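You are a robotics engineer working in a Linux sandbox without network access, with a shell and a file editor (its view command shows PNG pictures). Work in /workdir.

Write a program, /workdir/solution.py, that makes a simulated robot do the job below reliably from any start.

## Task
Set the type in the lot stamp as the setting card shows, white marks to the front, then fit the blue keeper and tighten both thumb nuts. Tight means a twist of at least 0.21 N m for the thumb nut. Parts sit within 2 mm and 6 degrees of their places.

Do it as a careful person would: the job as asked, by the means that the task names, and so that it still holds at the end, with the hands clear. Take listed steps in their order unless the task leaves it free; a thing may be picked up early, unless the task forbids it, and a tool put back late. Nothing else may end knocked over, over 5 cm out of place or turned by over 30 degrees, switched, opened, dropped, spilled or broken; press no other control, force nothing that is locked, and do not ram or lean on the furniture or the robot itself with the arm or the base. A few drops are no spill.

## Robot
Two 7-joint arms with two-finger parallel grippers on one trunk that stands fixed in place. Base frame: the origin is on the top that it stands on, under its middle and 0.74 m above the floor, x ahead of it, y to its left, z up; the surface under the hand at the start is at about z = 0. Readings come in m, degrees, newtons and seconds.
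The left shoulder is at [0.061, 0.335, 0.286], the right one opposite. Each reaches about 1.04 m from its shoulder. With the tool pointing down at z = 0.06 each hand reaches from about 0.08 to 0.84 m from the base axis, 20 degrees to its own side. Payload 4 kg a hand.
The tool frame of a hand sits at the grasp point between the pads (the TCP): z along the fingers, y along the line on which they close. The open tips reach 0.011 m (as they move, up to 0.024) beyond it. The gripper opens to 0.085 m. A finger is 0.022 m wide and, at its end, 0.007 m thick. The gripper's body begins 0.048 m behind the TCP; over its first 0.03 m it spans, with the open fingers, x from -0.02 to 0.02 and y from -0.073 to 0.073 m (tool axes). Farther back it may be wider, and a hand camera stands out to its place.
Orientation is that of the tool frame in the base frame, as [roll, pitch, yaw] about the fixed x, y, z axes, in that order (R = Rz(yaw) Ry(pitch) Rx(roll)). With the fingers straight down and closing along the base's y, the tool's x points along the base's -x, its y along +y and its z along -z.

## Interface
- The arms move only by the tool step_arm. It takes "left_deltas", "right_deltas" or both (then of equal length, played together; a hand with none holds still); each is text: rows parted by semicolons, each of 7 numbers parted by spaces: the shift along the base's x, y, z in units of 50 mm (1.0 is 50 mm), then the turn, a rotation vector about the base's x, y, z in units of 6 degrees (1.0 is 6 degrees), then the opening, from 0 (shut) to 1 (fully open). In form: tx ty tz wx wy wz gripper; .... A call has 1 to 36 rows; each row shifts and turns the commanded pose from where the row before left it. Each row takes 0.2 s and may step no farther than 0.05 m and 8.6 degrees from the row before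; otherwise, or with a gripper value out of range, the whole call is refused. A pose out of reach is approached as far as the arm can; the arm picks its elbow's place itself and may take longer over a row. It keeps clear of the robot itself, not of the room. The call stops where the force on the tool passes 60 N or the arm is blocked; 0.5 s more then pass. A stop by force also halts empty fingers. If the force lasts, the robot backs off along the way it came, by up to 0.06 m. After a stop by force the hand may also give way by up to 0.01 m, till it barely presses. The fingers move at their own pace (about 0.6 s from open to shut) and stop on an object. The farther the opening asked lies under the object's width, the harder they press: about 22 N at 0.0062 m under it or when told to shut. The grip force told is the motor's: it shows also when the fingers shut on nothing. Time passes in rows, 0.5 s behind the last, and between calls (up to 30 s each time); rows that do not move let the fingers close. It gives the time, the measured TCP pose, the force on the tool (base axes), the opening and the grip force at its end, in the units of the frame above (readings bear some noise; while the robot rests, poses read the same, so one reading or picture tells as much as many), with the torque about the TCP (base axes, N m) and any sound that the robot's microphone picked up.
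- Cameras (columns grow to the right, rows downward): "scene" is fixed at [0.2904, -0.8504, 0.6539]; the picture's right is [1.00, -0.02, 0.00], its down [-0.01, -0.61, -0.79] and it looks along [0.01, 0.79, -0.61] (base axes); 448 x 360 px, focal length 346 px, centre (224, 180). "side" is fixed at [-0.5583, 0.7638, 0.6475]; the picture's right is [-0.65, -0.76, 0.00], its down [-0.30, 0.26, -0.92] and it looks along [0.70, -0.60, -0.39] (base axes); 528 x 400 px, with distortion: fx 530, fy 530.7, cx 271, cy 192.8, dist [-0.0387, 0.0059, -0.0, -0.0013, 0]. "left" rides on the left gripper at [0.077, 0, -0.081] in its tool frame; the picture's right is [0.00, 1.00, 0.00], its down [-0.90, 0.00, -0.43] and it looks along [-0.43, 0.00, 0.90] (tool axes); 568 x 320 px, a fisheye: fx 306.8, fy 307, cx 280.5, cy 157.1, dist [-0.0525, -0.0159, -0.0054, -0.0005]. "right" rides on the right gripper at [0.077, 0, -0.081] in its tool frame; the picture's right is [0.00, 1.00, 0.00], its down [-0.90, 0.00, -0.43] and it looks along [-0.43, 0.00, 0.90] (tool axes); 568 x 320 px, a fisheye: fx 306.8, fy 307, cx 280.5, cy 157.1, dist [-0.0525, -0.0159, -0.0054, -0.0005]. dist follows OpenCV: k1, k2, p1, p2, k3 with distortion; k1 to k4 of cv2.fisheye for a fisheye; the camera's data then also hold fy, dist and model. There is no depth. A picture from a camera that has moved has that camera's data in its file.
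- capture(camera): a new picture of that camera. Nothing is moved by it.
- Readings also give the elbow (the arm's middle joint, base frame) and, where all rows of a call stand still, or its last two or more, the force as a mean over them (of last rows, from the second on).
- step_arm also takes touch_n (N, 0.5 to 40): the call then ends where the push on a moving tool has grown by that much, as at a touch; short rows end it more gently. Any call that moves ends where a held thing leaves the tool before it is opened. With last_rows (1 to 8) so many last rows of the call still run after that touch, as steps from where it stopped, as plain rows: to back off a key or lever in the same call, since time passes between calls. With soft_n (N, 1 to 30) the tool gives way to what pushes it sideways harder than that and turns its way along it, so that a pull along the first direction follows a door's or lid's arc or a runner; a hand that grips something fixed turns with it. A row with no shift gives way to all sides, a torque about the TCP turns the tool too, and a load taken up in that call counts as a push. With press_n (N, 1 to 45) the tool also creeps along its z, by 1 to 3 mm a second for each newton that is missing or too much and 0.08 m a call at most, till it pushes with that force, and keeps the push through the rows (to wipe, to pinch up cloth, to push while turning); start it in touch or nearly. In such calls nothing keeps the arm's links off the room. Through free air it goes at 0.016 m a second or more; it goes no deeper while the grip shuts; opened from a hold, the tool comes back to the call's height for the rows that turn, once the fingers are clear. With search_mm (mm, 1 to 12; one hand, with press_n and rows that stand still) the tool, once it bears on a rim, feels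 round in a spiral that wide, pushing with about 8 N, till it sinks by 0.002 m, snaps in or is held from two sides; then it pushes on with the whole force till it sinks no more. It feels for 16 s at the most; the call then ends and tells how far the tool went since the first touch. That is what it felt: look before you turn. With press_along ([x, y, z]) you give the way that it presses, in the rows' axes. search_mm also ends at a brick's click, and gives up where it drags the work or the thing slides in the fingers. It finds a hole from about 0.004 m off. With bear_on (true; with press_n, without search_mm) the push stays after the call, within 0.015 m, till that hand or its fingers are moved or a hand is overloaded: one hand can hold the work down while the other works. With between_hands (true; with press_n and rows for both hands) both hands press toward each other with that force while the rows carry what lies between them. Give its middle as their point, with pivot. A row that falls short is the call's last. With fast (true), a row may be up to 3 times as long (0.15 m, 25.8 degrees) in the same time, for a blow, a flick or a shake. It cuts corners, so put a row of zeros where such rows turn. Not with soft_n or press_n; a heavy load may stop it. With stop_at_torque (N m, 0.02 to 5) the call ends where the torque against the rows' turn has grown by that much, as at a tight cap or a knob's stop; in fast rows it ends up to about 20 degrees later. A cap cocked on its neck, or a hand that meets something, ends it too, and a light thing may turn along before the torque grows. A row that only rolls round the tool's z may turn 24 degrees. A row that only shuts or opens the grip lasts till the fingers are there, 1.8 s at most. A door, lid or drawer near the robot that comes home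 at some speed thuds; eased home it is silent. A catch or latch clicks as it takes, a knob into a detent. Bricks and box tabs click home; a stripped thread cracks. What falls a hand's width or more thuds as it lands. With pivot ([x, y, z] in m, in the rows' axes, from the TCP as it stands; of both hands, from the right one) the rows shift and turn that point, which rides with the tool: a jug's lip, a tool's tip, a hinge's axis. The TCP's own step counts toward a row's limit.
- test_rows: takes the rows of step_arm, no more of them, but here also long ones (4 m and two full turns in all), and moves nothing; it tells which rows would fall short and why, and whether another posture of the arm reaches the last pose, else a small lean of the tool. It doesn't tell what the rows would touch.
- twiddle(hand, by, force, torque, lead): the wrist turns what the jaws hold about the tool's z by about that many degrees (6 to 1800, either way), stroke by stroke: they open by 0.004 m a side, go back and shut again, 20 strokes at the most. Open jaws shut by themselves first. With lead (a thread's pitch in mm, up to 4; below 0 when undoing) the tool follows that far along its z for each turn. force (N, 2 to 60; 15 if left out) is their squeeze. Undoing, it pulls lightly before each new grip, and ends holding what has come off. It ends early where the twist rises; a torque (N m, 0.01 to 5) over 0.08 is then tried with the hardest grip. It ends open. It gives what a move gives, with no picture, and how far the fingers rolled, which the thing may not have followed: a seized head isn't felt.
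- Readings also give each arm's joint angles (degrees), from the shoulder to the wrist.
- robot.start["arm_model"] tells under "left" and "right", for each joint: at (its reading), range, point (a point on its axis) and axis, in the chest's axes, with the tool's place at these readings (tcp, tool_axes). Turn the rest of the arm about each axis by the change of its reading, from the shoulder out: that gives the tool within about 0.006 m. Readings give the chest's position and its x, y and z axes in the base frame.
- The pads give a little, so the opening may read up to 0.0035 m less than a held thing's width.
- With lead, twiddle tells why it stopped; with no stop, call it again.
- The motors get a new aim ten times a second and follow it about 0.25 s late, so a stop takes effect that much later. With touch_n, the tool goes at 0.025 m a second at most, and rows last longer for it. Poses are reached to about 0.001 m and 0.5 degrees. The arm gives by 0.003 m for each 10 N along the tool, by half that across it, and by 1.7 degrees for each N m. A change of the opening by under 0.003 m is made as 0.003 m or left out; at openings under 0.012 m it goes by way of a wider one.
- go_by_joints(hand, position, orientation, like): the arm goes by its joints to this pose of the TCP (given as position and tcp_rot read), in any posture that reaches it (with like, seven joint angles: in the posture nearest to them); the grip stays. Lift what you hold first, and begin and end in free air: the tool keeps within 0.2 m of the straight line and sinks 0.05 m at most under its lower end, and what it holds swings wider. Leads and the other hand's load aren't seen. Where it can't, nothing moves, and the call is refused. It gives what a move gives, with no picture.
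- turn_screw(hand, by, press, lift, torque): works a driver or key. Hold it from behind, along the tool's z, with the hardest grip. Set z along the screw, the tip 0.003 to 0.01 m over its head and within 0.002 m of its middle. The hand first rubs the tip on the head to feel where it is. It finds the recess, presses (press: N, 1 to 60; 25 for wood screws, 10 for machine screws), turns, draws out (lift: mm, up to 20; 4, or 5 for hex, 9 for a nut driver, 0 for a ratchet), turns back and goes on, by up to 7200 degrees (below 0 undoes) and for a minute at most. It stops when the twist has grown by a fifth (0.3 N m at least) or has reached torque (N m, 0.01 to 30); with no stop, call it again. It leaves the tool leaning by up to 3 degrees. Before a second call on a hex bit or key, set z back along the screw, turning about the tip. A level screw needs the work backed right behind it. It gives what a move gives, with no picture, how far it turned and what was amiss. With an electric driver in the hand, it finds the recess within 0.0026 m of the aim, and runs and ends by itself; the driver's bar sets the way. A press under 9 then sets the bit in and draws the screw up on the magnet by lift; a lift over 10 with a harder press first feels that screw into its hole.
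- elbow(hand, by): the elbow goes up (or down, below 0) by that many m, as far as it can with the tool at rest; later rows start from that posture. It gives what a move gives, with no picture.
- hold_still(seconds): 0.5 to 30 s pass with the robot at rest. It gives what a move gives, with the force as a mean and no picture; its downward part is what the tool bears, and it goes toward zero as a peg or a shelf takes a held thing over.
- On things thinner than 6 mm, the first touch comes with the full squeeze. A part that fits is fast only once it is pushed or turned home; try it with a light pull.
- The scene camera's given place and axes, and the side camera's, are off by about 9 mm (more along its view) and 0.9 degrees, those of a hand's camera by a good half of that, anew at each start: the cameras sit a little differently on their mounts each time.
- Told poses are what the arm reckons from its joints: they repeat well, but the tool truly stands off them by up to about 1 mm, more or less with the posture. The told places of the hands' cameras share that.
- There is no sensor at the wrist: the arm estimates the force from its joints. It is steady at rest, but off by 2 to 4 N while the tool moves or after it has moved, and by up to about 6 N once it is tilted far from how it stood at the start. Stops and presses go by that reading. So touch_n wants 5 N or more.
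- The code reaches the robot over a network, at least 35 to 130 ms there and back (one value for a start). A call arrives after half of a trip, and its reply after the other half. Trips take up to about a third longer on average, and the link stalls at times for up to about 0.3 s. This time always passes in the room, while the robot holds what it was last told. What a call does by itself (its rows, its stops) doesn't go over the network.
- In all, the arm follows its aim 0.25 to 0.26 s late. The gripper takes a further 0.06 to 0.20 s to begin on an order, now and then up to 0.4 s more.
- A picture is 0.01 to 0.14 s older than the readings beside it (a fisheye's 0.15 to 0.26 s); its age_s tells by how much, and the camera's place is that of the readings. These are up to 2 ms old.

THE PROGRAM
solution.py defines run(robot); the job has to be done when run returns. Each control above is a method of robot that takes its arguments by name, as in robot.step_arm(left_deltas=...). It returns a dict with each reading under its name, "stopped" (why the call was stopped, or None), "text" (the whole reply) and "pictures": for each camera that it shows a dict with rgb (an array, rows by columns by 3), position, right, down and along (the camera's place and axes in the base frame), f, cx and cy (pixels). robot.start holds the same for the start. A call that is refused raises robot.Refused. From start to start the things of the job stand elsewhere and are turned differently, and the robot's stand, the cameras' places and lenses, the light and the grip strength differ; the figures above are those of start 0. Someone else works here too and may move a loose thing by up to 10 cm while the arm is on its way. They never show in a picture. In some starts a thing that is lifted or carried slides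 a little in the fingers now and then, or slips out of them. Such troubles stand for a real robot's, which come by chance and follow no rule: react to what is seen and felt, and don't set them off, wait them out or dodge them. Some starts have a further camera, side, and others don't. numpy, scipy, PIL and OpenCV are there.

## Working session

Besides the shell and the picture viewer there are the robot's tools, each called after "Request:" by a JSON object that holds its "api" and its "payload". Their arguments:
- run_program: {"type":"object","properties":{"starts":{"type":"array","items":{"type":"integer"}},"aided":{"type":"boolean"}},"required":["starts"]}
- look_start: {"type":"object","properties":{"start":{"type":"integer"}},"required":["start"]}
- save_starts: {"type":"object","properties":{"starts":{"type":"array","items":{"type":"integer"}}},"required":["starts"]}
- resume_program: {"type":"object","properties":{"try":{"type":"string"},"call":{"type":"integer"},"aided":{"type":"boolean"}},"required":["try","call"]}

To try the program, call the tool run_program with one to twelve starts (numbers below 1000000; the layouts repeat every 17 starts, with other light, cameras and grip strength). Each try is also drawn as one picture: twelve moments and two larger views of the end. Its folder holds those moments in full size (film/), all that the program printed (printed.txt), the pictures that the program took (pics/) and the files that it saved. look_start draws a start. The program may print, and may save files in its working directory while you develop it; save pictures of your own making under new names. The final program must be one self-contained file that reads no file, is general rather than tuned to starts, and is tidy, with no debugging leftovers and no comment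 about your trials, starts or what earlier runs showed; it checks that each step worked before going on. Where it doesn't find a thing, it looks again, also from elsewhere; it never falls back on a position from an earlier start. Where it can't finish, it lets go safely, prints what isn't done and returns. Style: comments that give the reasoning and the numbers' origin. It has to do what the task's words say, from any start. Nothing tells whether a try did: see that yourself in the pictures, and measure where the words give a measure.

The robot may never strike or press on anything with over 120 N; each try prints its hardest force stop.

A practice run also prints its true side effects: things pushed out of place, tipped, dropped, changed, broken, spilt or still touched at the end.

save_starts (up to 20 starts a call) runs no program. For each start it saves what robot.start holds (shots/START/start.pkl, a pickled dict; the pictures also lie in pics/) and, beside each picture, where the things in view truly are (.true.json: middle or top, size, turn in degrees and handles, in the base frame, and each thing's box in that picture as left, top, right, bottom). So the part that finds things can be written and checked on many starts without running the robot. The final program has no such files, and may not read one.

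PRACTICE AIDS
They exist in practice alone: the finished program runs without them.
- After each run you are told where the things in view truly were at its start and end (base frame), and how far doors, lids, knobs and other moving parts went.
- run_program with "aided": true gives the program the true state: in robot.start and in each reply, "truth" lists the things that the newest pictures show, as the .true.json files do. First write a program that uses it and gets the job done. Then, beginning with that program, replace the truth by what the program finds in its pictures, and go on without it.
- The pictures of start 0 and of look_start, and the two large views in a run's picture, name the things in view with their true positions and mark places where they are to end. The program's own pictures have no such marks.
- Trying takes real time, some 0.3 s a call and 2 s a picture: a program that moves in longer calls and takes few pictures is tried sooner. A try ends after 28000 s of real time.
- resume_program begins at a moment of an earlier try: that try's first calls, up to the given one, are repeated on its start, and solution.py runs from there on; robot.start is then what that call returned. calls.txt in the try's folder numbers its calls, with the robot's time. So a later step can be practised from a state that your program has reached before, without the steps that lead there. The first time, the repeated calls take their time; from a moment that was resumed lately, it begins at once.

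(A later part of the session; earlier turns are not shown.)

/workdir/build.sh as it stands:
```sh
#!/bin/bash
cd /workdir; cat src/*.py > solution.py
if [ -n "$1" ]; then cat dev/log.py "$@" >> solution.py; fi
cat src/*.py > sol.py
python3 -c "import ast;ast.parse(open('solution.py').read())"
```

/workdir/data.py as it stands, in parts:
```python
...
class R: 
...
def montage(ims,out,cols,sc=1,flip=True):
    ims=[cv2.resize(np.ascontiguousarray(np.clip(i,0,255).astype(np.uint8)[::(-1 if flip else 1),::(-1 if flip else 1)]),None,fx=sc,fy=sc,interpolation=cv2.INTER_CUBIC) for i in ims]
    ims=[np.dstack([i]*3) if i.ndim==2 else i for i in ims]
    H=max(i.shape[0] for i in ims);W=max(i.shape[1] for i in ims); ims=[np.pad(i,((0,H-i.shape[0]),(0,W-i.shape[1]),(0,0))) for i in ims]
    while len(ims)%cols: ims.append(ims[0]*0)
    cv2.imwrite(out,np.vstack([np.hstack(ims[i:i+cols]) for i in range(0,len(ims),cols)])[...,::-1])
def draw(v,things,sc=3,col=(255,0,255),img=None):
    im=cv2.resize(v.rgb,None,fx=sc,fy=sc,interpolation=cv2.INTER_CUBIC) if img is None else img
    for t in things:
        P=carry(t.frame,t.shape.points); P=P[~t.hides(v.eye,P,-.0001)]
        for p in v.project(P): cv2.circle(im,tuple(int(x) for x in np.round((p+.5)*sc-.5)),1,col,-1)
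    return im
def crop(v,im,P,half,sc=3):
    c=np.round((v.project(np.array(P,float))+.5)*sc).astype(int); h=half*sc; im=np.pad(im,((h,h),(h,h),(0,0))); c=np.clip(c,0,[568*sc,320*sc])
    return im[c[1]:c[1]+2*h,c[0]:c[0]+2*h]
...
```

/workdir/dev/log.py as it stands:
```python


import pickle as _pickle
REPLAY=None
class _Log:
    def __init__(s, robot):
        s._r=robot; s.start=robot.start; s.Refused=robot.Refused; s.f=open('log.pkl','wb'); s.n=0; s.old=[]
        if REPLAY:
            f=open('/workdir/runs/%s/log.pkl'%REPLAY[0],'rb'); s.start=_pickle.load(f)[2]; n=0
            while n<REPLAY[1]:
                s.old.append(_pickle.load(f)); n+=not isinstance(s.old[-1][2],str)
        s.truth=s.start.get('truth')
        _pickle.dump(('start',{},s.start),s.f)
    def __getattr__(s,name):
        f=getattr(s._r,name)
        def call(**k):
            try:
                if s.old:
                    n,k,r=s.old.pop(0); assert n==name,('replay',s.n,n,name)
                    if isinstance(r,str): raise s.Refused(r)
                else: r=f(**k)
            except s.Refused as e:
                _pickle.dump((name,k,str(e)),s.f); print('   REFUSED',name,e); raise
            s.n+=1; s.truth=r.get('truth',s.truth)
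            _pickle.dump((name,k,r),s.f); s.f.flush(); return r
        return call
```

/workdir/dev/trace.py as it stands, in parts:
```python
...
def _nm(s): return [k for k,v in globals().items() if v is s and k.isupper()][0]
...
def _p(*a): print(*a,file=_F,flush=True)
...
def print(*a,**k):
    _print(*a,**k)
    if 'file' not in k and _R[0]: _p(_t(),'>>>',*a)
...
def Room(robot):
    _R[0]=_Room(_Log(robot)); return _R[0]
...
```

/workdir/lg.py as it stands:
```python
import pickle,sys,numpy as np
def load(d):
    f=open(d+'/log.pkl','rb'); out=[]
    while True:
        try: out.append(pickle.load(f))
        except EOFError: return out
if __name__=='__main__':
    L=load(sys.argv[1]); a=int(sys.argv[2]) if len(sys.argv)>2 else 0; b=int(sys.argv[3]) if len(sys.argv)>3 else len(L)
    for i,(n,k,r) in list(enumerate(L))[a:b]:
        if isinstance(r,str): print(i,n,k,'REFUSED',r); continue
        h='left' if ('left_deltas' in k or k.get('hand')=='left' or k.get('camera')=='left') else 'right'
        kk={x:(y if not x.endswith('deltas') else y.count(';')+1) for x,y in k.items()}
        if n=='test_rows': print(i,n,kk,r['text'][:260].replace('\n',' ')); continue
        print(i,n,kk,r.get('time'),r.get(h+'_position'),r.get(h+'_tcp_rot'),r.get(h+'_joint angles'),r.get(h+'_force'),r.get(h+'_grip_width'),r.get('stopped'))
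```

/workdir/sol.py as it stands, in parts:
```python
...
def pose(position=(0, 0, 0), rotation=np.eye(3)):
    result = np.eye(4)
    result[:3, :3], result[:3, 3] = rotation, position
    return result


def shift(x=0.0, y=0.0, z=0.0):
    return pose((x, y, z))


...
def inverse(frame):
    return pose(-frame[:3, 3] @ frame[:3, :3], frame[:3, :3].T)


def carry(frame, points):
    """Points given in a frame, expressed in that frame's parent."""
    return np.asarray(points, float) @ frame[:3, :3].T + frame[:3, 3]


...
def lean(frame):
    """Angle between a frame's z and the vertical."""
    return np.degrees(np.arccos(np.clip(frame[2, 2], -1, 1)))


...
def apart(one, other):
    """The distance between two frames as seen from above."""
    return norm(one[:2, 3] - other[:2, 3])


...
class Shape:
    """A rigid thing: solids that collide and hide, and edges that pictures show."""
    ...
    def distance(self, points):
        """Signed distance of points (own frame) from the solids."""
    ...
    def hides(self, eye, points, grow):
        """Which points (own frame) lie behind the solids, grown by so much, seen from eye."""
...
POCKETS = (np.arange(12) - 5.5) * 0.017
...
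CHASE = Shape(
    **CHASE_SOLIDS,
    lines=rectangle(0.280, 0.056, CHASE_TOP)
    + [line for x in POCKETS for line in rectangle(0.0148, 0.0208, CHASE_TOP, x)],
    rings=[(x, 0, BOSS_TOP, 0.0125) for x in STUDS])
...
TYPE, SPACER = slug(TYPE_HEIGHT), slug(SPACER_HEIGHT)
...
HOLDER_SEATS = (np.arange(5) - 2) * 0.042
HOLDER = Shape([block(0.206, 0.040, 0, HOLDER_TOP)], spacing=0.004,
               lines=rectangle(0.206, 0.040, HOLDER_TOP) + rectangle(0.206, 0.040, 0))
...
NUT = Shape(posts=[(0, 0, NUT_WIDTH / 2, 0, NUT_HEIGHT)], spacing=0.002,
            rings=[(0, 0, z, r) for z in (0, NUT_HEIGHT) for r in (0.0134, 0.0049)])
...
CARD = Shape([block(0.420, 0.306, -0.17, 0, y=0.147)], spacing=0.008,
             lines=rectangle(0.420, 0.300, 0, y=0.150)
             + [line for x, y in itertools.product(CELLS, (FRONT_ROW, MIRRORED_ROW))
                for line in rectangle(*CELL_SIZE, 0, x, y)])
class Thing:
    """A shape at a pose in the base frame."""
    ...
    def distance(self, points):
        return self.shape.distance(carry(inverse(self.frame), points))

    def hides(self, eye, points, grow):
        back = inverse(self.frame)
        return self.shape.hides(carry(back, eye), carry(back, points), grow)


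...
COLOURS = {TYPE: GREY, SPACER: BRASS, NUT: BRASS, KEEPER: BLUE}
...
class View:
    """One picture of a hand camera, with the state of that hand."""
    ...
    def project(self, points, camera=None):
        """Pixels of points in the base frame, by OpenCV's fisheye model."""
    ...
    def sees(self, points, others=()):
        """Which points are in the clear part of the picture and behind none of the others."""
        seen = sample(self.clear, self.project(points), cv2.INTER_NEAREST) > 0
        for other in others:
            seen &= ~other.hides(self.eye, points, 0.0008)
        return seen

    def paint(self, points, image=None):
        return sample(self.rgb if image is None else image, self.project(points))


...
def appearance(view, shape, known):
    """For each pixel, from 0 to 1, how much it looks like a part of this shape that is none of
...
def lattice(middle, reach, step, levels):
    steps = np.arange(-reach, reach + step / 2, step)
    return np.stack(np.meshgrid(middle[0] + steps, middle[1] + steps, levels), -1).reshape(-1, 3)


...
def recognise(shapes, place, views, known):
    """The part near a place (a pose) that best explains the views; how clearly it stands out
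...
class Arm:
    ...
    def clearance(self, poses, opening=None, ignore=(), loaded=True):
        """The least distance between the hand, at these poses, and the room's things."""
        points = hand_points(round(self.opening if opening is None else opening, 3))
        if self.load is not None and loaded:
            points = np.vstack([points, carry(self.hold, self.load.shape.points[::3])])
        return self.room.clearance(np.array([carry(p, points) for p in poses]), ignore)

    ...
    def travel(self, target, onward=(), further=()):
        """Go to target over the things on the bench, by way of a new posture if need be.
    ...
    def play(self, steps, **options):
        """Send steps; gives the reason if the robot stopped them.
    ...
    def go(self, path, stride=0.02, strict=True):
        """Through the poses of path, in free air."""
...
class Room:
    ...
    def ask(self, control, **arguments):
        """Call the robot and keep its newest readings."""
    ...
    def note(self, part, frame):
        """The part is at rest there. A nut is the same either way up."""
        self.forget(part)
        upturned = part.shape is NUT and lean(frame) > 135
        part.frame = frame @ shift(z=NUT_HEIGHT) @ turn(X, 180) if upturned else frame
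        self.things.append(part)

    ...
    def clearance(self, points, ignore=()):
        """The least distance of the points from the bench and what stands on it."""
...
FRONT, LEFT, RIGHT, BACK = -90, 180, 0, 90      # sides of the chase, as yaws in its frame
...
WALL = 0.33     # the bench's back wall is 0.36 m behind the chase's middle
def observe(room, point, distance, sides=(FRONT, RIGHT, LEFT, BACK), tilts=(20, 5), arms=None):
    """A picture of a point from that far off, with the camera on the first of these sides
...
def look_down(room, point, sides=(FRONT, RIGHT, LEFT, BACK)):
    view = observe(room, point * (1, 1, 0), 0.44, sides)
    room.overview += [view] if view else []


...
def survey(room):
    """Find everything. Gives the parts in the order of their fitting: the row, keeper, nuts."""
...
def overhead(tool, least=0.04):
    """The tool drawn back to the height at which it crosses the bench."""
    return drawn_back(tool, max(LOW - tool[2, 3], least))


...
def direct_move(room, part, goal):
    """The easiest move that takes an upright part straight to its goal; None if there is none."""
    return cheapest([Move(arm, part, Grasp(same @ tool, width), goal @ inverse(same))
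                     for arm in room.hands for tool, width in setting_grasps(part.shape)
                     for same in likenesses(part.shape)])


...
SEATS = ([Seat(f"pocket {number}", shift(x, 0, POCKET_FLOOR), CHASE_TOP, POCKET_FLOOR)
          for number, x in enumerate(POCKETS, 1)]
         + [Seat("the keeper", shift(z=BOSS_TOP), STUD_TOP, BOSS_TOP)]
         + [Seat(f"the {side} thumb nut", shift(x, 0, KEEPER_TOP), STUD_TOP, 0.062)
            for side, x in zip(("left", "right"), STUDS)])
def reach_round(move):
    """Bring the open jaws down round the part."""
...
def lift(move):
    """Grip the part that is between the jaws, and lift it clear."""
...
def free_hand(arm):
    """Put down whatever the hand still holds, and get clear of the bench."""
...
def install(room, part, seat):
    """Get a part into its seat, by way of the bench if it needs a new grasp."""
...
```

```bash
cd /workdir && cat > dev/drops.py <<'E'
def run(robot):
    room=Room(robot); parts=survey(room); rng=np.random.default_rng(int(room.readings['time']*10))
    for part,seat in list(zip(parts,SEATS))[:2]: install(room,part,seat)
    C=room.chase.frame
    todo=[p for p in room.things if p.shape in (TYPE,SPACER,NUT) and p not in room.fitted]
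    todo.sort(key=lambda p:p.shape is not TYPE)
    for part in todo:
        try:
            if part.shape is TYPE and part.glyph is None: part.tumbled=True
            move=direct_move(room,part,C@SEATS[5].frame)
            if move is None: continue
            arm=move.arm; reach_round(move); lift(move)
            k=rng.random(); o=inverse(C)@arm.load_origin
            if k<.45: x,y=o[0,3]+rng.normal()*.015,o[1,3]+rng.normal()*.012
            elif k<.8: x,y=rng.uniform(-.14,.12),rng.normal()*.012
            else: x,y=rng.uniform(-.3,-.2),rng.uniform(-.08,.03)
            h=rng.uniform(.05,.085) if k<.45 else .085
            T=shift(*(carry(C,(x,y,h))-(arm.aim@arm.hold)[:3,3]))@arm.aim
            arm.travel(overhead(T,0)); 
            if arm.clearance([T])>.004: arm.go([T])
            d=np.r_[rng.normal(size=2)*.005,0,rng.normal(size=3)*.02]; arm.play([d]); arm.load=None; arm.grip=arm.opening+.008; arm.play([d]*3)
            room.ask('hold_still',seconds=1); arm.go([overhead(arm.aim,0)])
            room.overview=[]; calls=[]
            for s in(-1,1): look_down(room,carry(C,(x+.05*s,y+.03*s,0))); calls.append(room.robot.n)
            names=[t for t in room.robot.truth if 'type' in t['name'] and 'chase' not in t['name'] or 'spacer' in t['name'] or 'nut' in t['name']]
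            known=[t.middle for t in room.things if t.shape in COLOURS]+_seen
            t=max(names,key=lambda t:min(norm(np.array(t['centre'])-k) for k in known)); P=np.array(t['centre']); _seen.append(P)
            W=[]
            for side in (RIGHT,FRONT,LEFT,BACK):
                v=observe(room,P+rng.normal(size=3)*.006,.22,(side,),(0,15,-15,35))
                if v: calls.append(room.robot.n); W.append(v)
            _p('DROP',_nm(part.shape),t['name'],t['centre'],t['yaw'],t['tilt'],calls,(carry(inverse(C),P)*1000).round())
            _pickle.dump((_nm(part.shape),t,calls,[(_nm(k.shape),k.frame) for k in room.things+room.walls[1:]],[a.mount_error for a in room.arms]),_D); _D.flush()
            th=recognise((part.shape,),pose(P),W,[k for k in room.obstacles if k.distance(P)<.15])[0]
            if th: room.note(part,shift(*(P-th.middle))@th.frame)
        except Trouble as e:
            _p('skip',e)
            try: free_hand(room.worker)
            except Trouble: pass
_seen=[]; _D=open('drops.pkl','wb')
E
sed -i 's/if part.shape is TYPE and part.glyph is None: part.tumbled=True/if part.shape is TYPE and part.glyph is None: part.tumbled=True/' dev/drops.py; ./build.sh dev/trace.py dev/drops.py
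```

```text
(no output)
```

Request:
{"api": "run_program", "payload": {"starts": [19,21,22,24,30,32], "aided": true}}

```text
start 19: the program ran to its end; ended at 384 s after 234 calls; force stops 0; side effects: none; picture: runs/040_start19/film.png
truly, at the start (base frame, m): letter p type middle [0.405, -0.288, 0.027], turned -90.0 degrees; figure seven type middle [0.405, 0.354, 0.027], turned -90.0 degrees; brass spacer middle [0.341, -0.463, 0.017], turned 83.0 degrees; figure two type middle [0.295, 0.312, 0.027], turned -90.0 degrees; figure five type middle [0.295, 0.186, 0.027], turned -90.0 degrees; figure four type middle [0.295, 0.228, 0.027], turned -90.0 degrees; figure three type middle [0.295, 0.27, 0.027], turned -90.0 degrees; brass spacer middle [0.484, -0.338, 0.017], turned 83.0 degrees; letter g type middle [0.405, 0.228, 0.027], turned -90.0 degrees; letter r type middle [0.405, -0.33, 0.027], turned -90.0 degrees; letter k type middle [0.405, -0.246, 0.027], turned -90.0 degrees; figure one type middle [0.295, 0.354, 0.027], turned -90.0 degrees; keeper plate middle [0.166, 0.009, 0.004], turned 84.0 degrees; thumb nut middle [0.278, -0.147, 0.008], turned -53.0 degrees; thumb nut middle [0.329, -0.236, 0.008], turned -44.0 degrees; setting card middle [0.563, 0.087, 0.133], turned -95.0 degrees
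truly, at the end (base frame, m): letter p type middle [0.395, -0.033, 0.052], turned -88.0 degrees; figure seven type middle [0.405, 0.354, 0.027], turned -90.0 degrees; brass spacer middle [0.341, -0.463, 0.017], turned 83.0 degrees; figure two type middle [0.295, 0.312, 0.027], turned -90.0 degrees; figure five type middle [0.295, 0.186, 0.027], turned -90.0 degrees; figure four type middle [0.295, 0.228, 0.027], turned -90.0 degrees; figure three type middle [0.295, 0.27, 0.027], turned -90.0 degrees; brass spacer middle [0.484, -0.338, 0.017], turned 83.0 degrees; letter g type middle [0.405, 0.228, 0.027], turned -90.0 degrees; letter r type middle [0.405, -0.33, 0.027], turned -90.0 degrees; letter k type middle [0.375, 0.047, 0.039], turned -90.0 degrees; figure one type middle [0.375, 0.064, 0.039], turned -90.0 degrees; keeper plate middle [0.166, 0.009, 0.004], turned 84.0 degrees; thumb nut middle [0.278, -0.147, 0.008], turned -53.0 degrees; thumb nut middle [0.329, -0.236, 0.008], turned -44.0 degrees; type chase middle [0.375, -0.03, 0.033], turned -90.0 degrees

start 21: the program ran to its end; ended at 1090 s after 639 calls; force stops 0; side effects: ls type c tipped; ls type f tipped; ls type f was pushed out of place; ls type c was pushed out of place; picture: runs/040_start21/film.png
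truly, at the start (base frame, m): letter p type middle [0.355, -0.238, 0.027], turned -90.0 degrees; figure seven type middle [0.355, 0.404, 0.027], turned -90.0 degrees; brass spacer middle [0.204, -0.197, 0.017], turned 75.0 degrees; figure two type middle [0.245, 0.362, 0.027], turned -90.0 degrees; figure five type middle [0.245, 0.236, 0.027], turned -90.0 degrees; figure four type middle [0.245, 0.278, 0.027], turned -90.0 degrees; figure three type middle [0.245, 0.32, 0.027], turned -90.0 degrees; brass spacer middle [0.202, -0.316, 0.017], turned 81.0 degrees; letter g type middle [0.355, 0.278, 0.027], turned -90.0 degrees; letter r type middle [0.355, -0.28, 0.027], turned -90.0 degrees; letter k type middle [0.355, -0.196, 0.027], turned -90.0 degrees; figure one type middle [0.245, 0.404, 0.027], turned -90.0 degrees; keeper plate middle [0.127, -0.087, 0.004], turned 100.0 degrees; thumb nut middle [0.26, -0.137, 0.008], turned -98.0 degrees; thumb nut middle [0.267, -0.26, 0.008], turned 0.0 degrees; letter j type middle [0.355, 0.236, 0.027], turned -90.0 degrees
truly, at the end (base frame, m): letter p type middle [0.332, 0.051, 0.052], turned -91.0 degrees; figure seven type middle [0.373, 0.405, 0.035], turned -85.0 degrees; brass spacer middle [0.363, 0.188, 0.009], turned 90.0 degrees; figure two type middle [0.278, 0.308, 0.017], turned -87.0 degrees; figure five type middle [0.309, 0.311, 0.007], turned 95.0 degrees; figure four type middle [0.345, 0.257, 0.035], turned -90.0 degrees; figure three type middle [0.245, 0.32, 0.027], turned -90.0 degrees; brass spacer middle [0.121, -0.298, 0.007], turned -16.0 degrees; letter g type middle [0.355, 0.278, 0.027], turned -90.0 degrees; letter r type middle [0.286, 0.209, 0.007], turned -90.0 degrees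; letter k type middle [0.325, 0.096, 0.039], turned -90.0 degrees; figure one type middle [0.325, 0.114, 0.039], turned -90.0 degrees; keeper plate middle [0.127, -0.087, 0.004], turned 100.0 degrees; thumb nut middle [0.26, -0.137, 0.008], turned -98.0 degrees; thumb nut middle [0.267, -0.26, 0.008], turned 0.0 degrees; letter j type middle [0.355, 0.236, 0.027], turned -90.0 degrees

start 22: the program ran to its end; ended at 1166 s after 702 calls; force stops 0; side effects: ls type c tipped; ls type f tipped; ls type j tipped; ls type f was pushed out of place; ls type j was pushed out of place; ls type c was pushed out of place; picture: runs/040_start22/film.png
truly, at the start (base frame, m): letter p type middle [0.405, -0.388, 0.027], turned -90.0 degrees; figure seven type middle [0.405, 0.254, 0.027], turned -90.0 degrees; brass spacer middle [0.371, -0.448, 0.017], turned -30.0 degrees; figure two type middle [0.295, 0.212, 0.027], turned -90.0 degrees; figure five type middle [0.295, 0.086, 0.027], turned -90.0 degrees; figure four type middle [0.295, 0.128, 0.027], turned -90.0 degrees; figure three type middle [0.295, 0.17, 0.027], turned -90.0 degrees; brass spacer middle [0.214, -0.314, 0.017], turned -148.0 degrees; letter g type middle [0.405, 0.128, 0.027], turned -90.0 degrees; letter r type middle [0.405, -0.43, 0.027], turned -90.0 degrees; letter k type middle [0.405, -0.346, 0.027], turned -90.0 degrees; figure one type middle [0.295, 0.254, 0.027], turned -90.0 degrees; keeper plate middle [0.263, -0.09, 0.004], turned -77.0 degrees; thumb nut middle [0.313, -0.3, 0.008], turned -66.0 degrees; thumb nut middle [0.32, -0.444, 0.008], turned -31.0 degrees; setting card middle [0.564, -0.029, 0.133], turned -84.0 degrees
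truly, at the end (base frame, m): letter p type middle [0.377, -0.078, 0.046], turned -61.0 degrees; figure seven type middle [0.504, -0.272, 0.007], turned -32.0 degrees; brass spacer middle [0.357, -0.439, 0.007], turned -43.0 degrees; figure two type middle [0.436, -0.144, 0.007], turned 152.0 degrees; figure five type middle [0.335, 0.085, 0.01], turned -67.0 degrees; figure four type middle [0.466, -0.131, 0.01], turned 175.0 degrees; figure three type middle [0.382, -0.196, 0.04], turned -143.0 degrees; brass spacer middle [0.214, -0.314, 0.017], turned -148.0 degrees; letter g type middle [0.396, 0.138, 0.035], turned -90.0 degrees; letter r type middle [0.376, -0.461, 0.018], turned 0.0 degrees; letter k type middle [0.375, -0.053, 0.04], turned -90.0 degrees; figure one type middle [0.375, -0.036, 0.039], turned -90.0 degrees; keeper plate middle [0.263, -0.09, 0.004], turned -77.0 degrees; thumb nut middle [0.313, -0.3, 0.008], turned -66.0 degrees; thumb nut middle [0.32, -0.444, 0.008], turned -31.0 degrees; letter c type middle [0.314, -0.232, 0.011], turned -45.0 degrees

start 24: the program ran to its end; ended at 1207 s after 744 calls; force stops 0; side effects: ls type c tipped; ls type f tipped; ls type j tipped; ls type f was pushed out of place; ls type c was pushed out of place; ls type j was pushed out of place; picture: runs/040_start24/film.png
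truly, at the start (base frame, m): letter p type middle [0.405, -0.288, 0.027], turned -90.0 degrees; figure seven type middle [0.405, 0.354, 0.027], turned -90.0 degrees; brass spacer middle [0.218, -0.293, 0.017], turned -141.0 degrees; figure two type middle [0.295, 0.312, 0.027], turned -90.0 degrees; figure five type middle [0.295, 0.186, 0.027], turned -90.0 degrees; figure four type middle [0.295, 0.228, 0.027], turned -90.0 degrees; figure three type middle [0.295, 0.27, 0.027], turned -90.0 degrees; brass spacer middle [0.257, -0.175, 0.017], turned -28.0 degrees; letter g type middle [0.405, 0.228, 0.027], turned -90.0 degrees; letter r type middle [0.405, -0.33, 0.027], turned -90.0 degrees; letter k type middle [0.405, -0.246, 0.027], turned -90.0 degrees; figure one type middle [0.295, 0.354, 0.027], turned -90.0 degrees; keeper plate middle [0.205, 0.002, 0.004], turned 101.0 degrees; thumb nut middle [0.279, -0.247, 0.008], turned 124.0 degrees; thumb nut middle [0.341, -0.286, 0.008], turned -63.0 degrees; setting card middle [0.564, 0.051, 0.133], turned -96.0 degrees
truly, at the end (base frame, m): letter p type middle [0.22, 0.122, 0.011], turned -132.0 degrees; figure seven type middle [0.406, 0.341, 0.035], turned -88.0 degrees; brass spacer middle [0.232, -0.256, 0.007], turned -125.0 degrees; figure two type middle [0.239, 0.309, 0.01], turned -93.0 degrees; figure five type middle [0.241, 0.21, 0.01], turned 103.0 degrees; figure four type middle [0.303, 0.215, 0.035], turned -90.0 degrees; figure three type middle [0.309, 0.256, 0.035], turned -97.0 degrees; brass spacer middle [0.257, -0.175, 0.017], turned -28.0 degrees; letter g type middle [0.412, 0.214, 0.023], turned -36.0 degrees; letter r type middle [0.354, -0.366, 0.01], turned -100.0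 degrees; letter k type middle [0.375, 0.047, 0.039], turned -90.0 degrees; figure one type middle [0.375, 0.064, 0.039], turned -90.0 degrees; keeper plate middle [0.205, 0.002, 0.004], turned 101.0 degrees; thumb nut middle [0.279, -0.247, 0.008], turned 124.0 degrees; thumb nut middle [0.341, -0.286, 0.008], turned -63.0 degrees; type chase middle [0.375, -0.03, 0.033], turned -90.0 degrees
   REFUSED go_by_joints it found no way there; nothing moved

start 30: the program ran to its end; ended at 1064 s after 636 calls; force stops 0; side effects: ls type c tipped; ls type j was pushed out of place; ls type c was pushed out of place; ls type f was pushed out of place; picture: runs/040_start30/film.png
truly, at the start (base frame, m): letter p type middle [0.405, -0.388, 0.027], turned -90.0 degrees; figure seven type middle [0.405, 0.254, 0.027], turned -90.0 degrees; brass spacer middle [0.568, -0.451, 0.017], turned 98.0 degrees; figure two type middle [0.295, 0.212, 0.027], turned -90.0 degrees; figure five type middle [0.295, 0.086, 0.027], turned -90.0 degrees; figure four type middle [0.295, 0.128, 0.027], turned -90.0 degrees; figure three type middle [0.295, 0.17, 0.027], turned -90.0 degrees; brass spacer middle [0.494, -0.364, 0.017], turned -160.0 degrees; letter g type middle [0.405, 0.128, 0.027], turned -90.0 degrees; letter r type middle [0.405, -0.43, 0.027], turned -90.0 degrees; letter k type middle [0.405, -0.346, 0.027], turned -90.0 degrees; figure one type middle [0.295, 0.254, 0.027], turned -90.0 degrees; keeper plate middle [0.164, -0.148, 0.004], turned -46.0 degrees; thumb nut middle [0.28, -0.293, 0.008], turned -86.0 degrees; thumb nut middle [0.323, -0.485, 0.008], turned 126.0 degrees; setting card middle [0.596, -0.081, 0.133], turned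 -100.0 degrees
truly, at the end (base frame, m): letter p type middle [0.364, 0.148, 0.007], turned 78.0 degrees; figure seven type middle [0.416, 0.235, 0.035], turned -88.0 degrees; brass spacer middle [0.33, 0.128, 0.007], turned 124.0 degrees; figure two type middle [0.252, 0.119, 0.01], turned -171.0 degrees; figure five type middle [0.295, 0.086, 0.027], turned -90.0 degrees; figure four type middle [0.294, 0.128, 0.027], turned -91.0 degrees; figure three type middle [0.295, 0.17, 0.027], turned -92.0 degrees; brass spacer middle [0.351, -0.227, 0.05], turned -161.0 degrees; letter g type middle [0.373, 0.111, 0.018], turned -87.0 degrees; letter r type middle [0.343, 0.09, 0.007], turned 89.0 degrees; letter k type middle [0.375, -0.054, 0.039], turned -90.0 degrees; figure one type middle [0.375, -0.037, 0.039], turned -90.0 degrees; keeper plate middle [0.164, -0.148, 0.004], turned -46.0 degrees; thumb nut middle [0.28, -0.293, 0.008], turned -86.0 degrees; thumb nut middle [0.323, -0.485, 0.008], turned 126.0 degrees; letter f type middle [0.299, 0.104, 0.035], turned -83.0 degrees

start 32: the program ran to its end; ended at 1145 s after 701 calls; force stops 0; side effects: ls type c tipped; ls type j tipped; ls type c was pushed out of place; ls type j was pushed out of place; picture: runs/040_start32/film.png
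truly, at the start (base frame, m): letter p type middle [0.405, -0.288, 0.027], turned -90.0 degrees; figure seven type middle [0.405, 0.354, 0.027], turned -90.0 degrees; brass spacer middle [0.214, -0.26, 0.017], turned -127.0 degrees; figure two type middle [0.295, 0.312, 0.027], turned -90.0 degrees; figure five type middle [0.295, 0.186, 0.027], turned -90.0 degrees; figure four type middle [0.295, 0.228, 0.027], turned -90.0 degrees; figure three type middle [0.295, 0.27, 0.027], turned -90.0 degrees; brass spacer middle [0.368, -0.533, 0.017], turned 165.0 degrees; letter g type middle [0.405, 0.228, 0.027], turned -90.0 degrees; letter r type middle [0.405, -0.33, 0.027], turned -90.0 degrees; letter k type middle [0.405, -0.246, 0.027], turned -90.0 degrees; figure one type middle [0.295, 0.354, 0.027], turned -90.0 degrees; keeper plate middle [0.209, -0.014, 0.004], turned 97.0 degrees; thumb nut middle [0.309, -0.23, 0.008], turned -116.0 degrees; thumb nut middle [0.317, -0.35, 0.008], turned 173.0 degrees; letter j type middle [0.405, 0.186, 0.027], turned -90.0 degrees
truly, at the end (base frame, m): letter p type middle [0.34, 0.18, 0.007], turned 106.0 degrees; figure seven type middle [0.266, -0.034, 0.019], turned -33.0 degrees; brass spacer middle [0.313, 0.223, 0.033], turned -118.0 degrees; figure two type middle [0.363, 0.287, 0.01], turned -96.0 degrees; figure five type middle [0.296, 0.174, 0.023], turned -90.0 degrees; figure four type middle [0.444, -0.163, 0.007], turned -48.0 degrees; figure three type middle [0.375, 0.056, 0.078], turned -88.0 degrees; brass spacer middle [0.328, -0.598, 0.007], turned -53.0 degrees; letter g type middle [0.404, 0.215, 0.035], turned -87.0 degrees; letter r type middle [0.506, 0.191, 0.01], turned -17.0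 degrees; letter k type middle [0.375, 0.047, 0.039], turned -90.0 degrees; figure one type middle [0.375, 0.064, 0.039], turned -90.0 degrees; keeper plate middle [0.209, -0.014, 0.004], turned 97.0 degrees; thumb nut middle [0.309, -0.23, 0.008], turned -116.0 degrees; thumb nut middle [0.317, -0.35, 0.008], turned 173.0 degrees; letter f type middle [0.405, 0.269, 0.027], turned -91.0 degrees
```

```bash
cd /workdir && cat > mkset.py <<'E'
"""pack drop cases into sets/*.pkl: (kind, truth, [(picture, arm, opening)], things, mounts, start)"""
import pickle,sys,os,lg,numpy as np
os.makedirs('sets',exist_ok=True)
for run in sys.argv[1:]:
    L=lg.load('runs/'+run); start=dict(L[0][2]); pics={}; rd=dict(start); n=0
    for name,k,rep in L[1:]:
        if isinstance(rep,str): continue
        n+=1
        if name=='capture': pics[n]=(rep['pictures'][k['camera']],k['camera'],rd[k['camera']+'_grip_width'])
        elif name!='test_rows': rd.update(rep)
    f=open(f'runs/{run}/drops.pkl','rb'); i=0
    while True:
        try: kind,t,calls,things,mounts=pickle.load(f)
        except EOFError: break
        W=[pics[c] for c in calls if c in pics]
        if run.startswith('028'): W=W[:1]+W
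        pickle.dump((kind,t,W,things,mounts,start),open(f'sets/{run[1:3]}_{run[9:]}_{i:02d}.pkl','wb')); i+=1
    print(run,i)
E
python3 mkset.py 040_start19 040_start21 040_start22 040_start24 040_start30 040_start32 028_start0 028_start2; grep -h skip runs/040*/trace.txt | sort | uniq -c
cat > cases.py <<'E'
import pickle,glob,sol,time,sys
from data import *
def case(f):
    kind,t,W,things,mounts,start=pickle.load(open(f,'rb')); r=R(); r.start=start; room=Room(r); arms={a.name:a for a in room.arms}
    for a,m in zip(room.arms,mounts): a.mount_error=m; a.mount_doubt=.0012; a.calibrated=True
    V=[View(p,arms[a],o) for p,a,o in W]; T=[Thing(getattr(sol,n),F,n) for n,F in things]
    room.things=[k for k in T if k.shape is not CARD]; room.chase=[k for k in T if k.shape is CHASE][0]
    room.walls=[Thing(Shape([((-2,WALL,0),(2,1,2))]),room.chase.frame)]+[k for k in T if k.shape is CARD]
    shape=TYPE if 'type' in t['name'] else SPACER if 'spacer' in t['name'] else NUT
    return room,shape,t,V
FILES=sorted(glob.glob('sets/*.pkl'))
E
cat > t35.py <<'E'
from cases import *
import multiprocessing as mp
cv2.setNumThreads(1)
N=int(sys.argv[1]); pat=sys.argv[2] if len(sys.argv)>2 else ''
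def one(f):
    room,shape,t,V=case(f); P=np.array(t['centre']); known=[k for k in room.obstacles if k.distance(P)<.15]; t0=time.time()
    if len(V)<4: return f,None,None,None
    W=V[2:2+N]; th,cov,sup=recognise((shape,) if shape is TYPE else (SPACER,NUT),pose(P+(.008,-.008,0)),W,known)
    if th is None: return f,True,'none',[]
    e=(th.middle-P)*1000; bad=norm(e)>2.5 or abs(lean(th.frame)-t['tilt'])>6 and shape is not NUT or th.shape is not shape
    s='%s %s tilt %s | %s %d cov %.2f sup %.2f %.1fs'%(t['name'][-12:],(carry(inverse(room.chase.frame),P)*1000).round(),t['tilt'],e.round(1),round(lean(th.frame)),cov,sup,time.time()-t0)
    return f,bad,s,(sup,[crop(v,draw(v,[th],2),P,45,2).astype(np.uint8) for v in W[:2]])
if __name__=='__main__':
    ims=[]; good=[]
    with mp.Pool(2) as p:
        for f,bad,s,x in p.imap(one,[f for f in FILES if pat in f]):
            if s is None: continue
            if bad or x[0]<.62: print(f[5:-4],'BAD' if bad else 'low',s); ims+=x[1] if x else []
            if not bad: good.append(x[0])
    print(len(good),'good; support percentiles',np.percentile(good,(0,10,50)).round(2))
    if ims: montage(ims[:48],'m.png',8,1)
E
export OMP_NUM_THREADS=1 OPENBLAS_NUM_THREADS=1; time python3 t35.py 3
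```

```text
040_start19 1
040_start21 10
040_start22 11
040_start24 12
040_start30 10
040_start32 11
028_start0 9
028_start2 10
      1 skip the piece of type is not in its place
      1 skip the spacer is not in its place
28_0_03 BAD e three type [107.  81.   7.] tilt 90 | [2.4 1.2 0. ] 90 cov 0.60 sup 0.86 1.5s
40_21_00 BAD etter p type [-31.   7.  52.] tilt 0 | [  2.9  -0.5 -12.4] 90 cov 0.35 sup 0.42 2.1s
40_21_03 BAD re four type [-237.   20.   35.] tilt 0 | [-1.1  0.7 -7.8] 114 cov 0.43 sup 0.26 2.2s
40_21_06 BAD ure two type [-287.  -47.   17.] tilt 63 | [-0.7 20.  -1. ] 123 cov 0.16 sup 0.20 2.2s
40_21_07 BAD etter r type [-189.  -39.    7.] tilt 90 | [35.2 24.1  0. ] 90 cov 0.35 sup 0.48 2.1s
40_22_00 BAD etter p type [-36.  -6.  52.] tilt 0 | [  1.4   8.6 -12.4] 90 cov 0.33 sup 0.54 1.9s
40_22_01 BAD brass spacer [309. -18.   7.] tilt 90 | [-5.2  3.6  0. ] 90 cov 0.63 sup 0.52 1.9s
40_22_07 BAD etter r type [331.   1.  18.] tilt 124 | [0.4 1.3 5. ] 90 cov 0.58 sup 0.31 1.9s
40_22_08 BAD etter p type [-52.   2.  46.] tilt 59 | [  6.8   7.4 -11. ] 97 cov 0.31 sup 0.52 2.3s
40_22_09 BAD etter g type [-268.   21.   35.] tilt 0 | [  5.9  -4.9 -15.7] 133 cov 0.41 sup 0.47 2.0s
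40_22_10 BAD brass spacer [ 184. -161.   17.] tilt 0 | [ -2.5 -17.1  43. ] 90 cov 0.00 sup 0.19 2.6s
40_24_02 BAD e seven type [-371.   31.   35.] tilt 0 | [  0.    0.7 -12. ] 68 cov 0.53 sup 0.61 2.0s
40_24_03 BAD brass spacer [ 145. -118.   17.] tilt 0 | [ 4.8 13.8 59. ] 0 cov 0.00 sup 0.15 2.7s
40_24_04 BAD thumb nut [256. -34.   8.] tilt 0 | [ 15.3 -12.5  56. ] 90 cov 0.01 sup 0.22 2.7s
40_24_06 BAD etter g type [-244.   37.   23.] tilt 90 | [ 34.  -27.4 -16. ] 90 cov 0.67 sup 0.89 1.6s
40_30_02 BAD e seven type [-365.   42.   35.] tilt 0 | [-0.6  0.7 -4.2] 39 cov 0.41 sup 0.51 2.1s
40_30_03 BAD e three type [-300.  -79.   27.] tilt 0 | [ 12.5 -21.9   0. ] 90 cov 0.16 sup 0.08 2.2s
40_30_04 BAD brass spacer [322. 192.  17.] tilt 0 | [-26. -42.   0.] 0 cov 0.00 sup 0.00 1.8s
40_30_06 BAD etter f type [-236.  -72.   35.] tilt 0 | [  7.1  -0.6 -12. ] 90 cov 0.41 sup 0.25 2.2s
40_32_03 BAD etter f type [-299.   30.   27.] tilt 0 | [ 44.6   4.6 -20.6] 90 cov 0.72 sup 0.93 2.3s
40_32_04 BAD etter g type [-245.   29.   35.] tilt 0 | [  0.2   0.  -12. ] 90 cov 0.51 sup 0.52 2.1s
40_32_05 BAD re five type [-204.  -79.   23.] tilt 90 | [  0.1 -15.4  -8.3] 130 cov 0.36 sup 0.41 2.4s
40_32_07 BAD e three type [-86.   0.  78.] tilt 0 | [ 20.3  -8.4 -25. ] 90 cov 0.17 sup 0.35 2.2s
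50 good; support percentiles [0.62 0.73 0.84]
real	1m17.066s
user	2m30.847s
sys	0m0.775s
```

View /workdir/m.png

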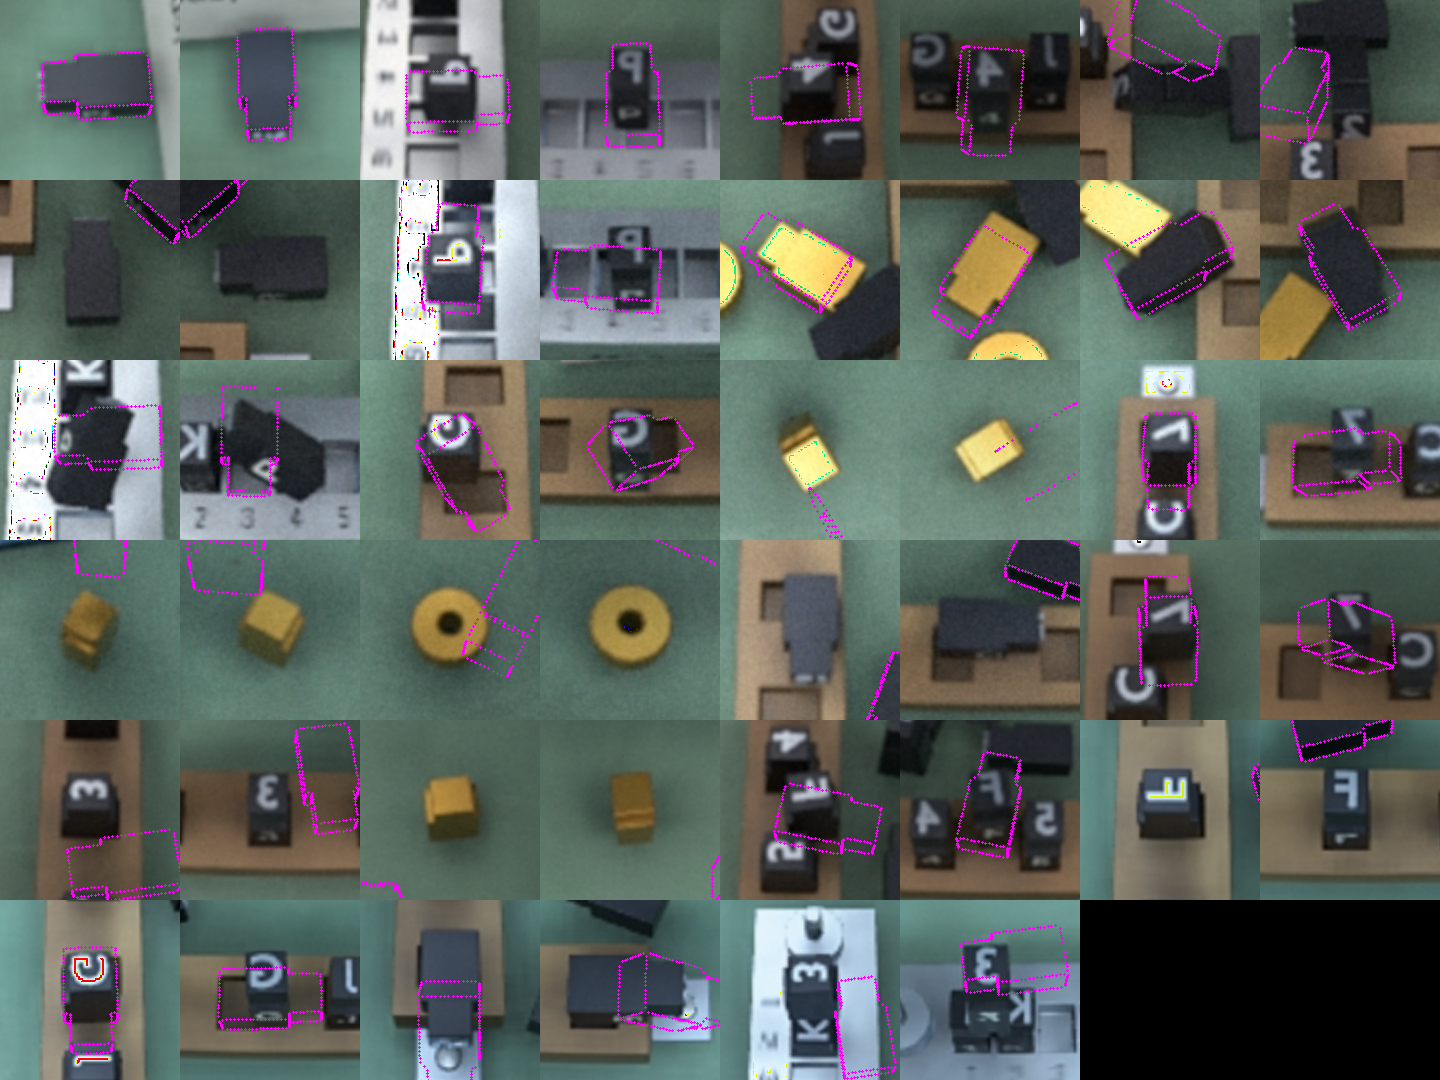

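```bash
cd /workdir && rm sets/40_22_10.pkl sets/40_24_03.pkl sets/40_24_04.pkl sets/40_30_03.pkl sets/40_30_04.pkl sets/40_32_03.pkl && cat > t36.py <<'E'
from cases import *
import collections
D=collections.defaultdict(list)
for f in FILES:
    if not f.endswith(('_00.pkl','_01.pkl','_02.pkl')): continue
    room,shape,t,V=case(f); C=room.chase.frame; P=np.array(t['centre'])
    obs=[k for k in room.things]+[Thing(Shape([((-.025,)*3,(.025,)*3)]),pose(P))]
    for v in V[2:]:
        def add(name,pts,own=None):
            ok=v.sees(pts,[k for k in obs if k is not own])&(norm(pts-v.eye,axis=1)<.32)
            if own is not None: ok&=~own.hides(v.eye,pts,-.0001)
            pts=pts[ok]
            if len(pts): D[name].append(np.column_stack([v.paint(pts,v.light),v.paint(pts,np.ascontiguousarray(v.tint.real.astype('f4'))),v.paint(pts,np.ascontiguousarray(v.tint.imag.astype('f4')))]))
        for k in room.things:
            if k.shape is TYPE and lean(k.frame)<1:
                add('flank',carry(k.frame,[(s*.0071,y,z) for s in(1,-1) for y in(-.005,0,.005) for z in(.016,.02,.024,.03,.034)]),k)
                add('top',carry(k.frame,lattice((0,0),.005,.001,[.0382])),k)
            if k.shape is HOLDER:
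                add('wood',carry(k.frame,[(x,y,.0171) for x in np.arange(-.1,.1,.005) for y in(-.016,.016)]),k)
                for x in HOLDER_SEATS:
                    if all(apart(o.frame,k.frame@shift(x))>.02 for o in room.things if o.shape is TYPE): add('hpocket',carry(k.frame,lattice((x,0),.006,.001,[.0171])),k)
                add('shadow',carry(k.frame,[(x,y,.0) for x in np.arange(-.1,.1,.005) for y in(-.024,.024)]),k)
        add('chase',carry(C,[(x,y,.0336) for x in np.arange(-.1,.1,.005) for y in(.016,.022)]),room.chase)
        add('cside',carry(C,[(x,y,z) for x in np.arange(-.1,.1,.005) for y in(-.029,.029) for z in(.005,.015,.025)]),room.chase)
        add('cshadow',carry(C,[(x,y,0) for x in np.arange(-.1,.1,.005) for y in(-.032,.032)]),room.chase)
        for x in POCKETS[4:]: add('cpocket',carry(C,lattice((x,0),.006,.002,[.0336])),room.chase)
for k,v in D.items():
    v=np.vstack(v); q=lambda a:np.percentile(a,(3,20,50,80,97)).round(2)
    print('%-8s'%k,len(v),'L',q(v[:,0]),'u',q(v[:,1]-v[:,2]),'g',q((v[:,1]+v[:,2])/2))
E
python3 t36.py
```

```text
top      42455 L [-1.03 -0.63 -0.27  0.08  0.38] u [-0.1  -0.06 -0.03 -0.    0.07] g [0.14 0.17 0.18 0.19 0.21]
flank    4562 L [-2.27 -1.89 -1.51 -1.12 -0.4 ] u [-0.2   0.03  0.32  0.49  0.65] g [0.06 0.13 0.16 0.19 0.22]
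chase    2994 L [-0.41 -0.09  0.23  0.43  0.57] u [-0.07 -0.02  0.02  0.07  0.13] g [0.14 0.16 0.17 0.18 0.19]
cside    4163 L [-0.8  -0.65 -0.52 -0.35  0.13] u [-0.07 -0.04 -0.02  0.01  0.06] g [-0.01  0.    0.02  0.04  0.12]
cshadow  1436 L [-0.66 -0.51 -0.37 -0.2   0.07] u [-0.07 -0.02 -0.    0.01  0.06] g [-0.02 -0.01  0.01  0.02  0.09]
cpocket  13231 L [-1.41 -0.9  -0.37  0.21  0.53] u [-0.2  -0.08 -0.01  0.04  0.12] g [0.14 0.16 0.17 0.18 0.19]
wood     4286 L [-0.49 -0.26 -0.13 -0.03  0.09] u [0.43 0.49 0.52 0.57 0.62] g [0.11 0.12 0.14 0.15 0.17]
hpocket  12703 L [-1.35 -0.88 -0.5  -0.34 -0.19] u [0.4  0.47 0.53 0.67 0.91] g [0.08 0.12 0.14 0.15 0.17]
shadow   2911 L [-0.6  -0.4  -0.27 -0.17 -0.07] u [-0.02 -0.    0.01  0.04  0.25] g [-0.01 -0.    0.01  0.02  0.08]
```

```bash
cd /workdir && cp -r src src_bak3 && cat > t37.py <<'E'
from cases import *
def ramp(x,a,b): return np.clip((x-a)/(b-a),0,1)
def app(view,known):
    u=view.tint.real-view.tint.imag; g=(view.tint.real+view.tint.imag)/2
    neutral=ramp(np.abs(u),.35,.2)*ramp(g,.05,.12)
    L=cv2.morphologyEx(view.light,cv2.MORPH_OPEN,cv2.getStructuringElement(cv2.MORPH_ELLIPSE,(9,9)))
    steel=np.zeros_like(L)
    for k in known:
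        if k.shape is CHASE:
            for h in k.shape.hulls:
                pts=carry(k.frame,h); pts=np.linspace(pts[:,None],pts[None],6).reshape(-1,3)
                cv2.fillConvexPoly(steel,cv2.convexHull(view.project(pts).round().astype(np.int32)),1)
    return np.maximum(neutral*ramp(L+.5*steel,.2,-.4),ramp(view.light,-1.0,-1.5))
ims=[]
for f in '40_21_00 40_21_03 40_22_00 40_22_08 40_22_09 40_24_02 40_24_06 40_30_02 40_32_04 40_32_05 40_32_07 28_0_01'.split():
    room,shape,t,V=case('sets/%s.pkl'%f); P=np.array(t['centre'])
    for v in V[2:4]:
        big=lambda a:cv2.resize(np.dstack([a]*3).astype('f4')*255,None,fx=2,fy=2)
        ims+=[crop(v,draw(v,[],2),P,42,2),crop(v,big(appearance(v,TYPE,())),P,42,2),crop(v,big(app(v,room.things)),P,42,2)]
montage(ims,'m.png',12,.8)
E
python3 t37.py
```

```text
(no output)
```

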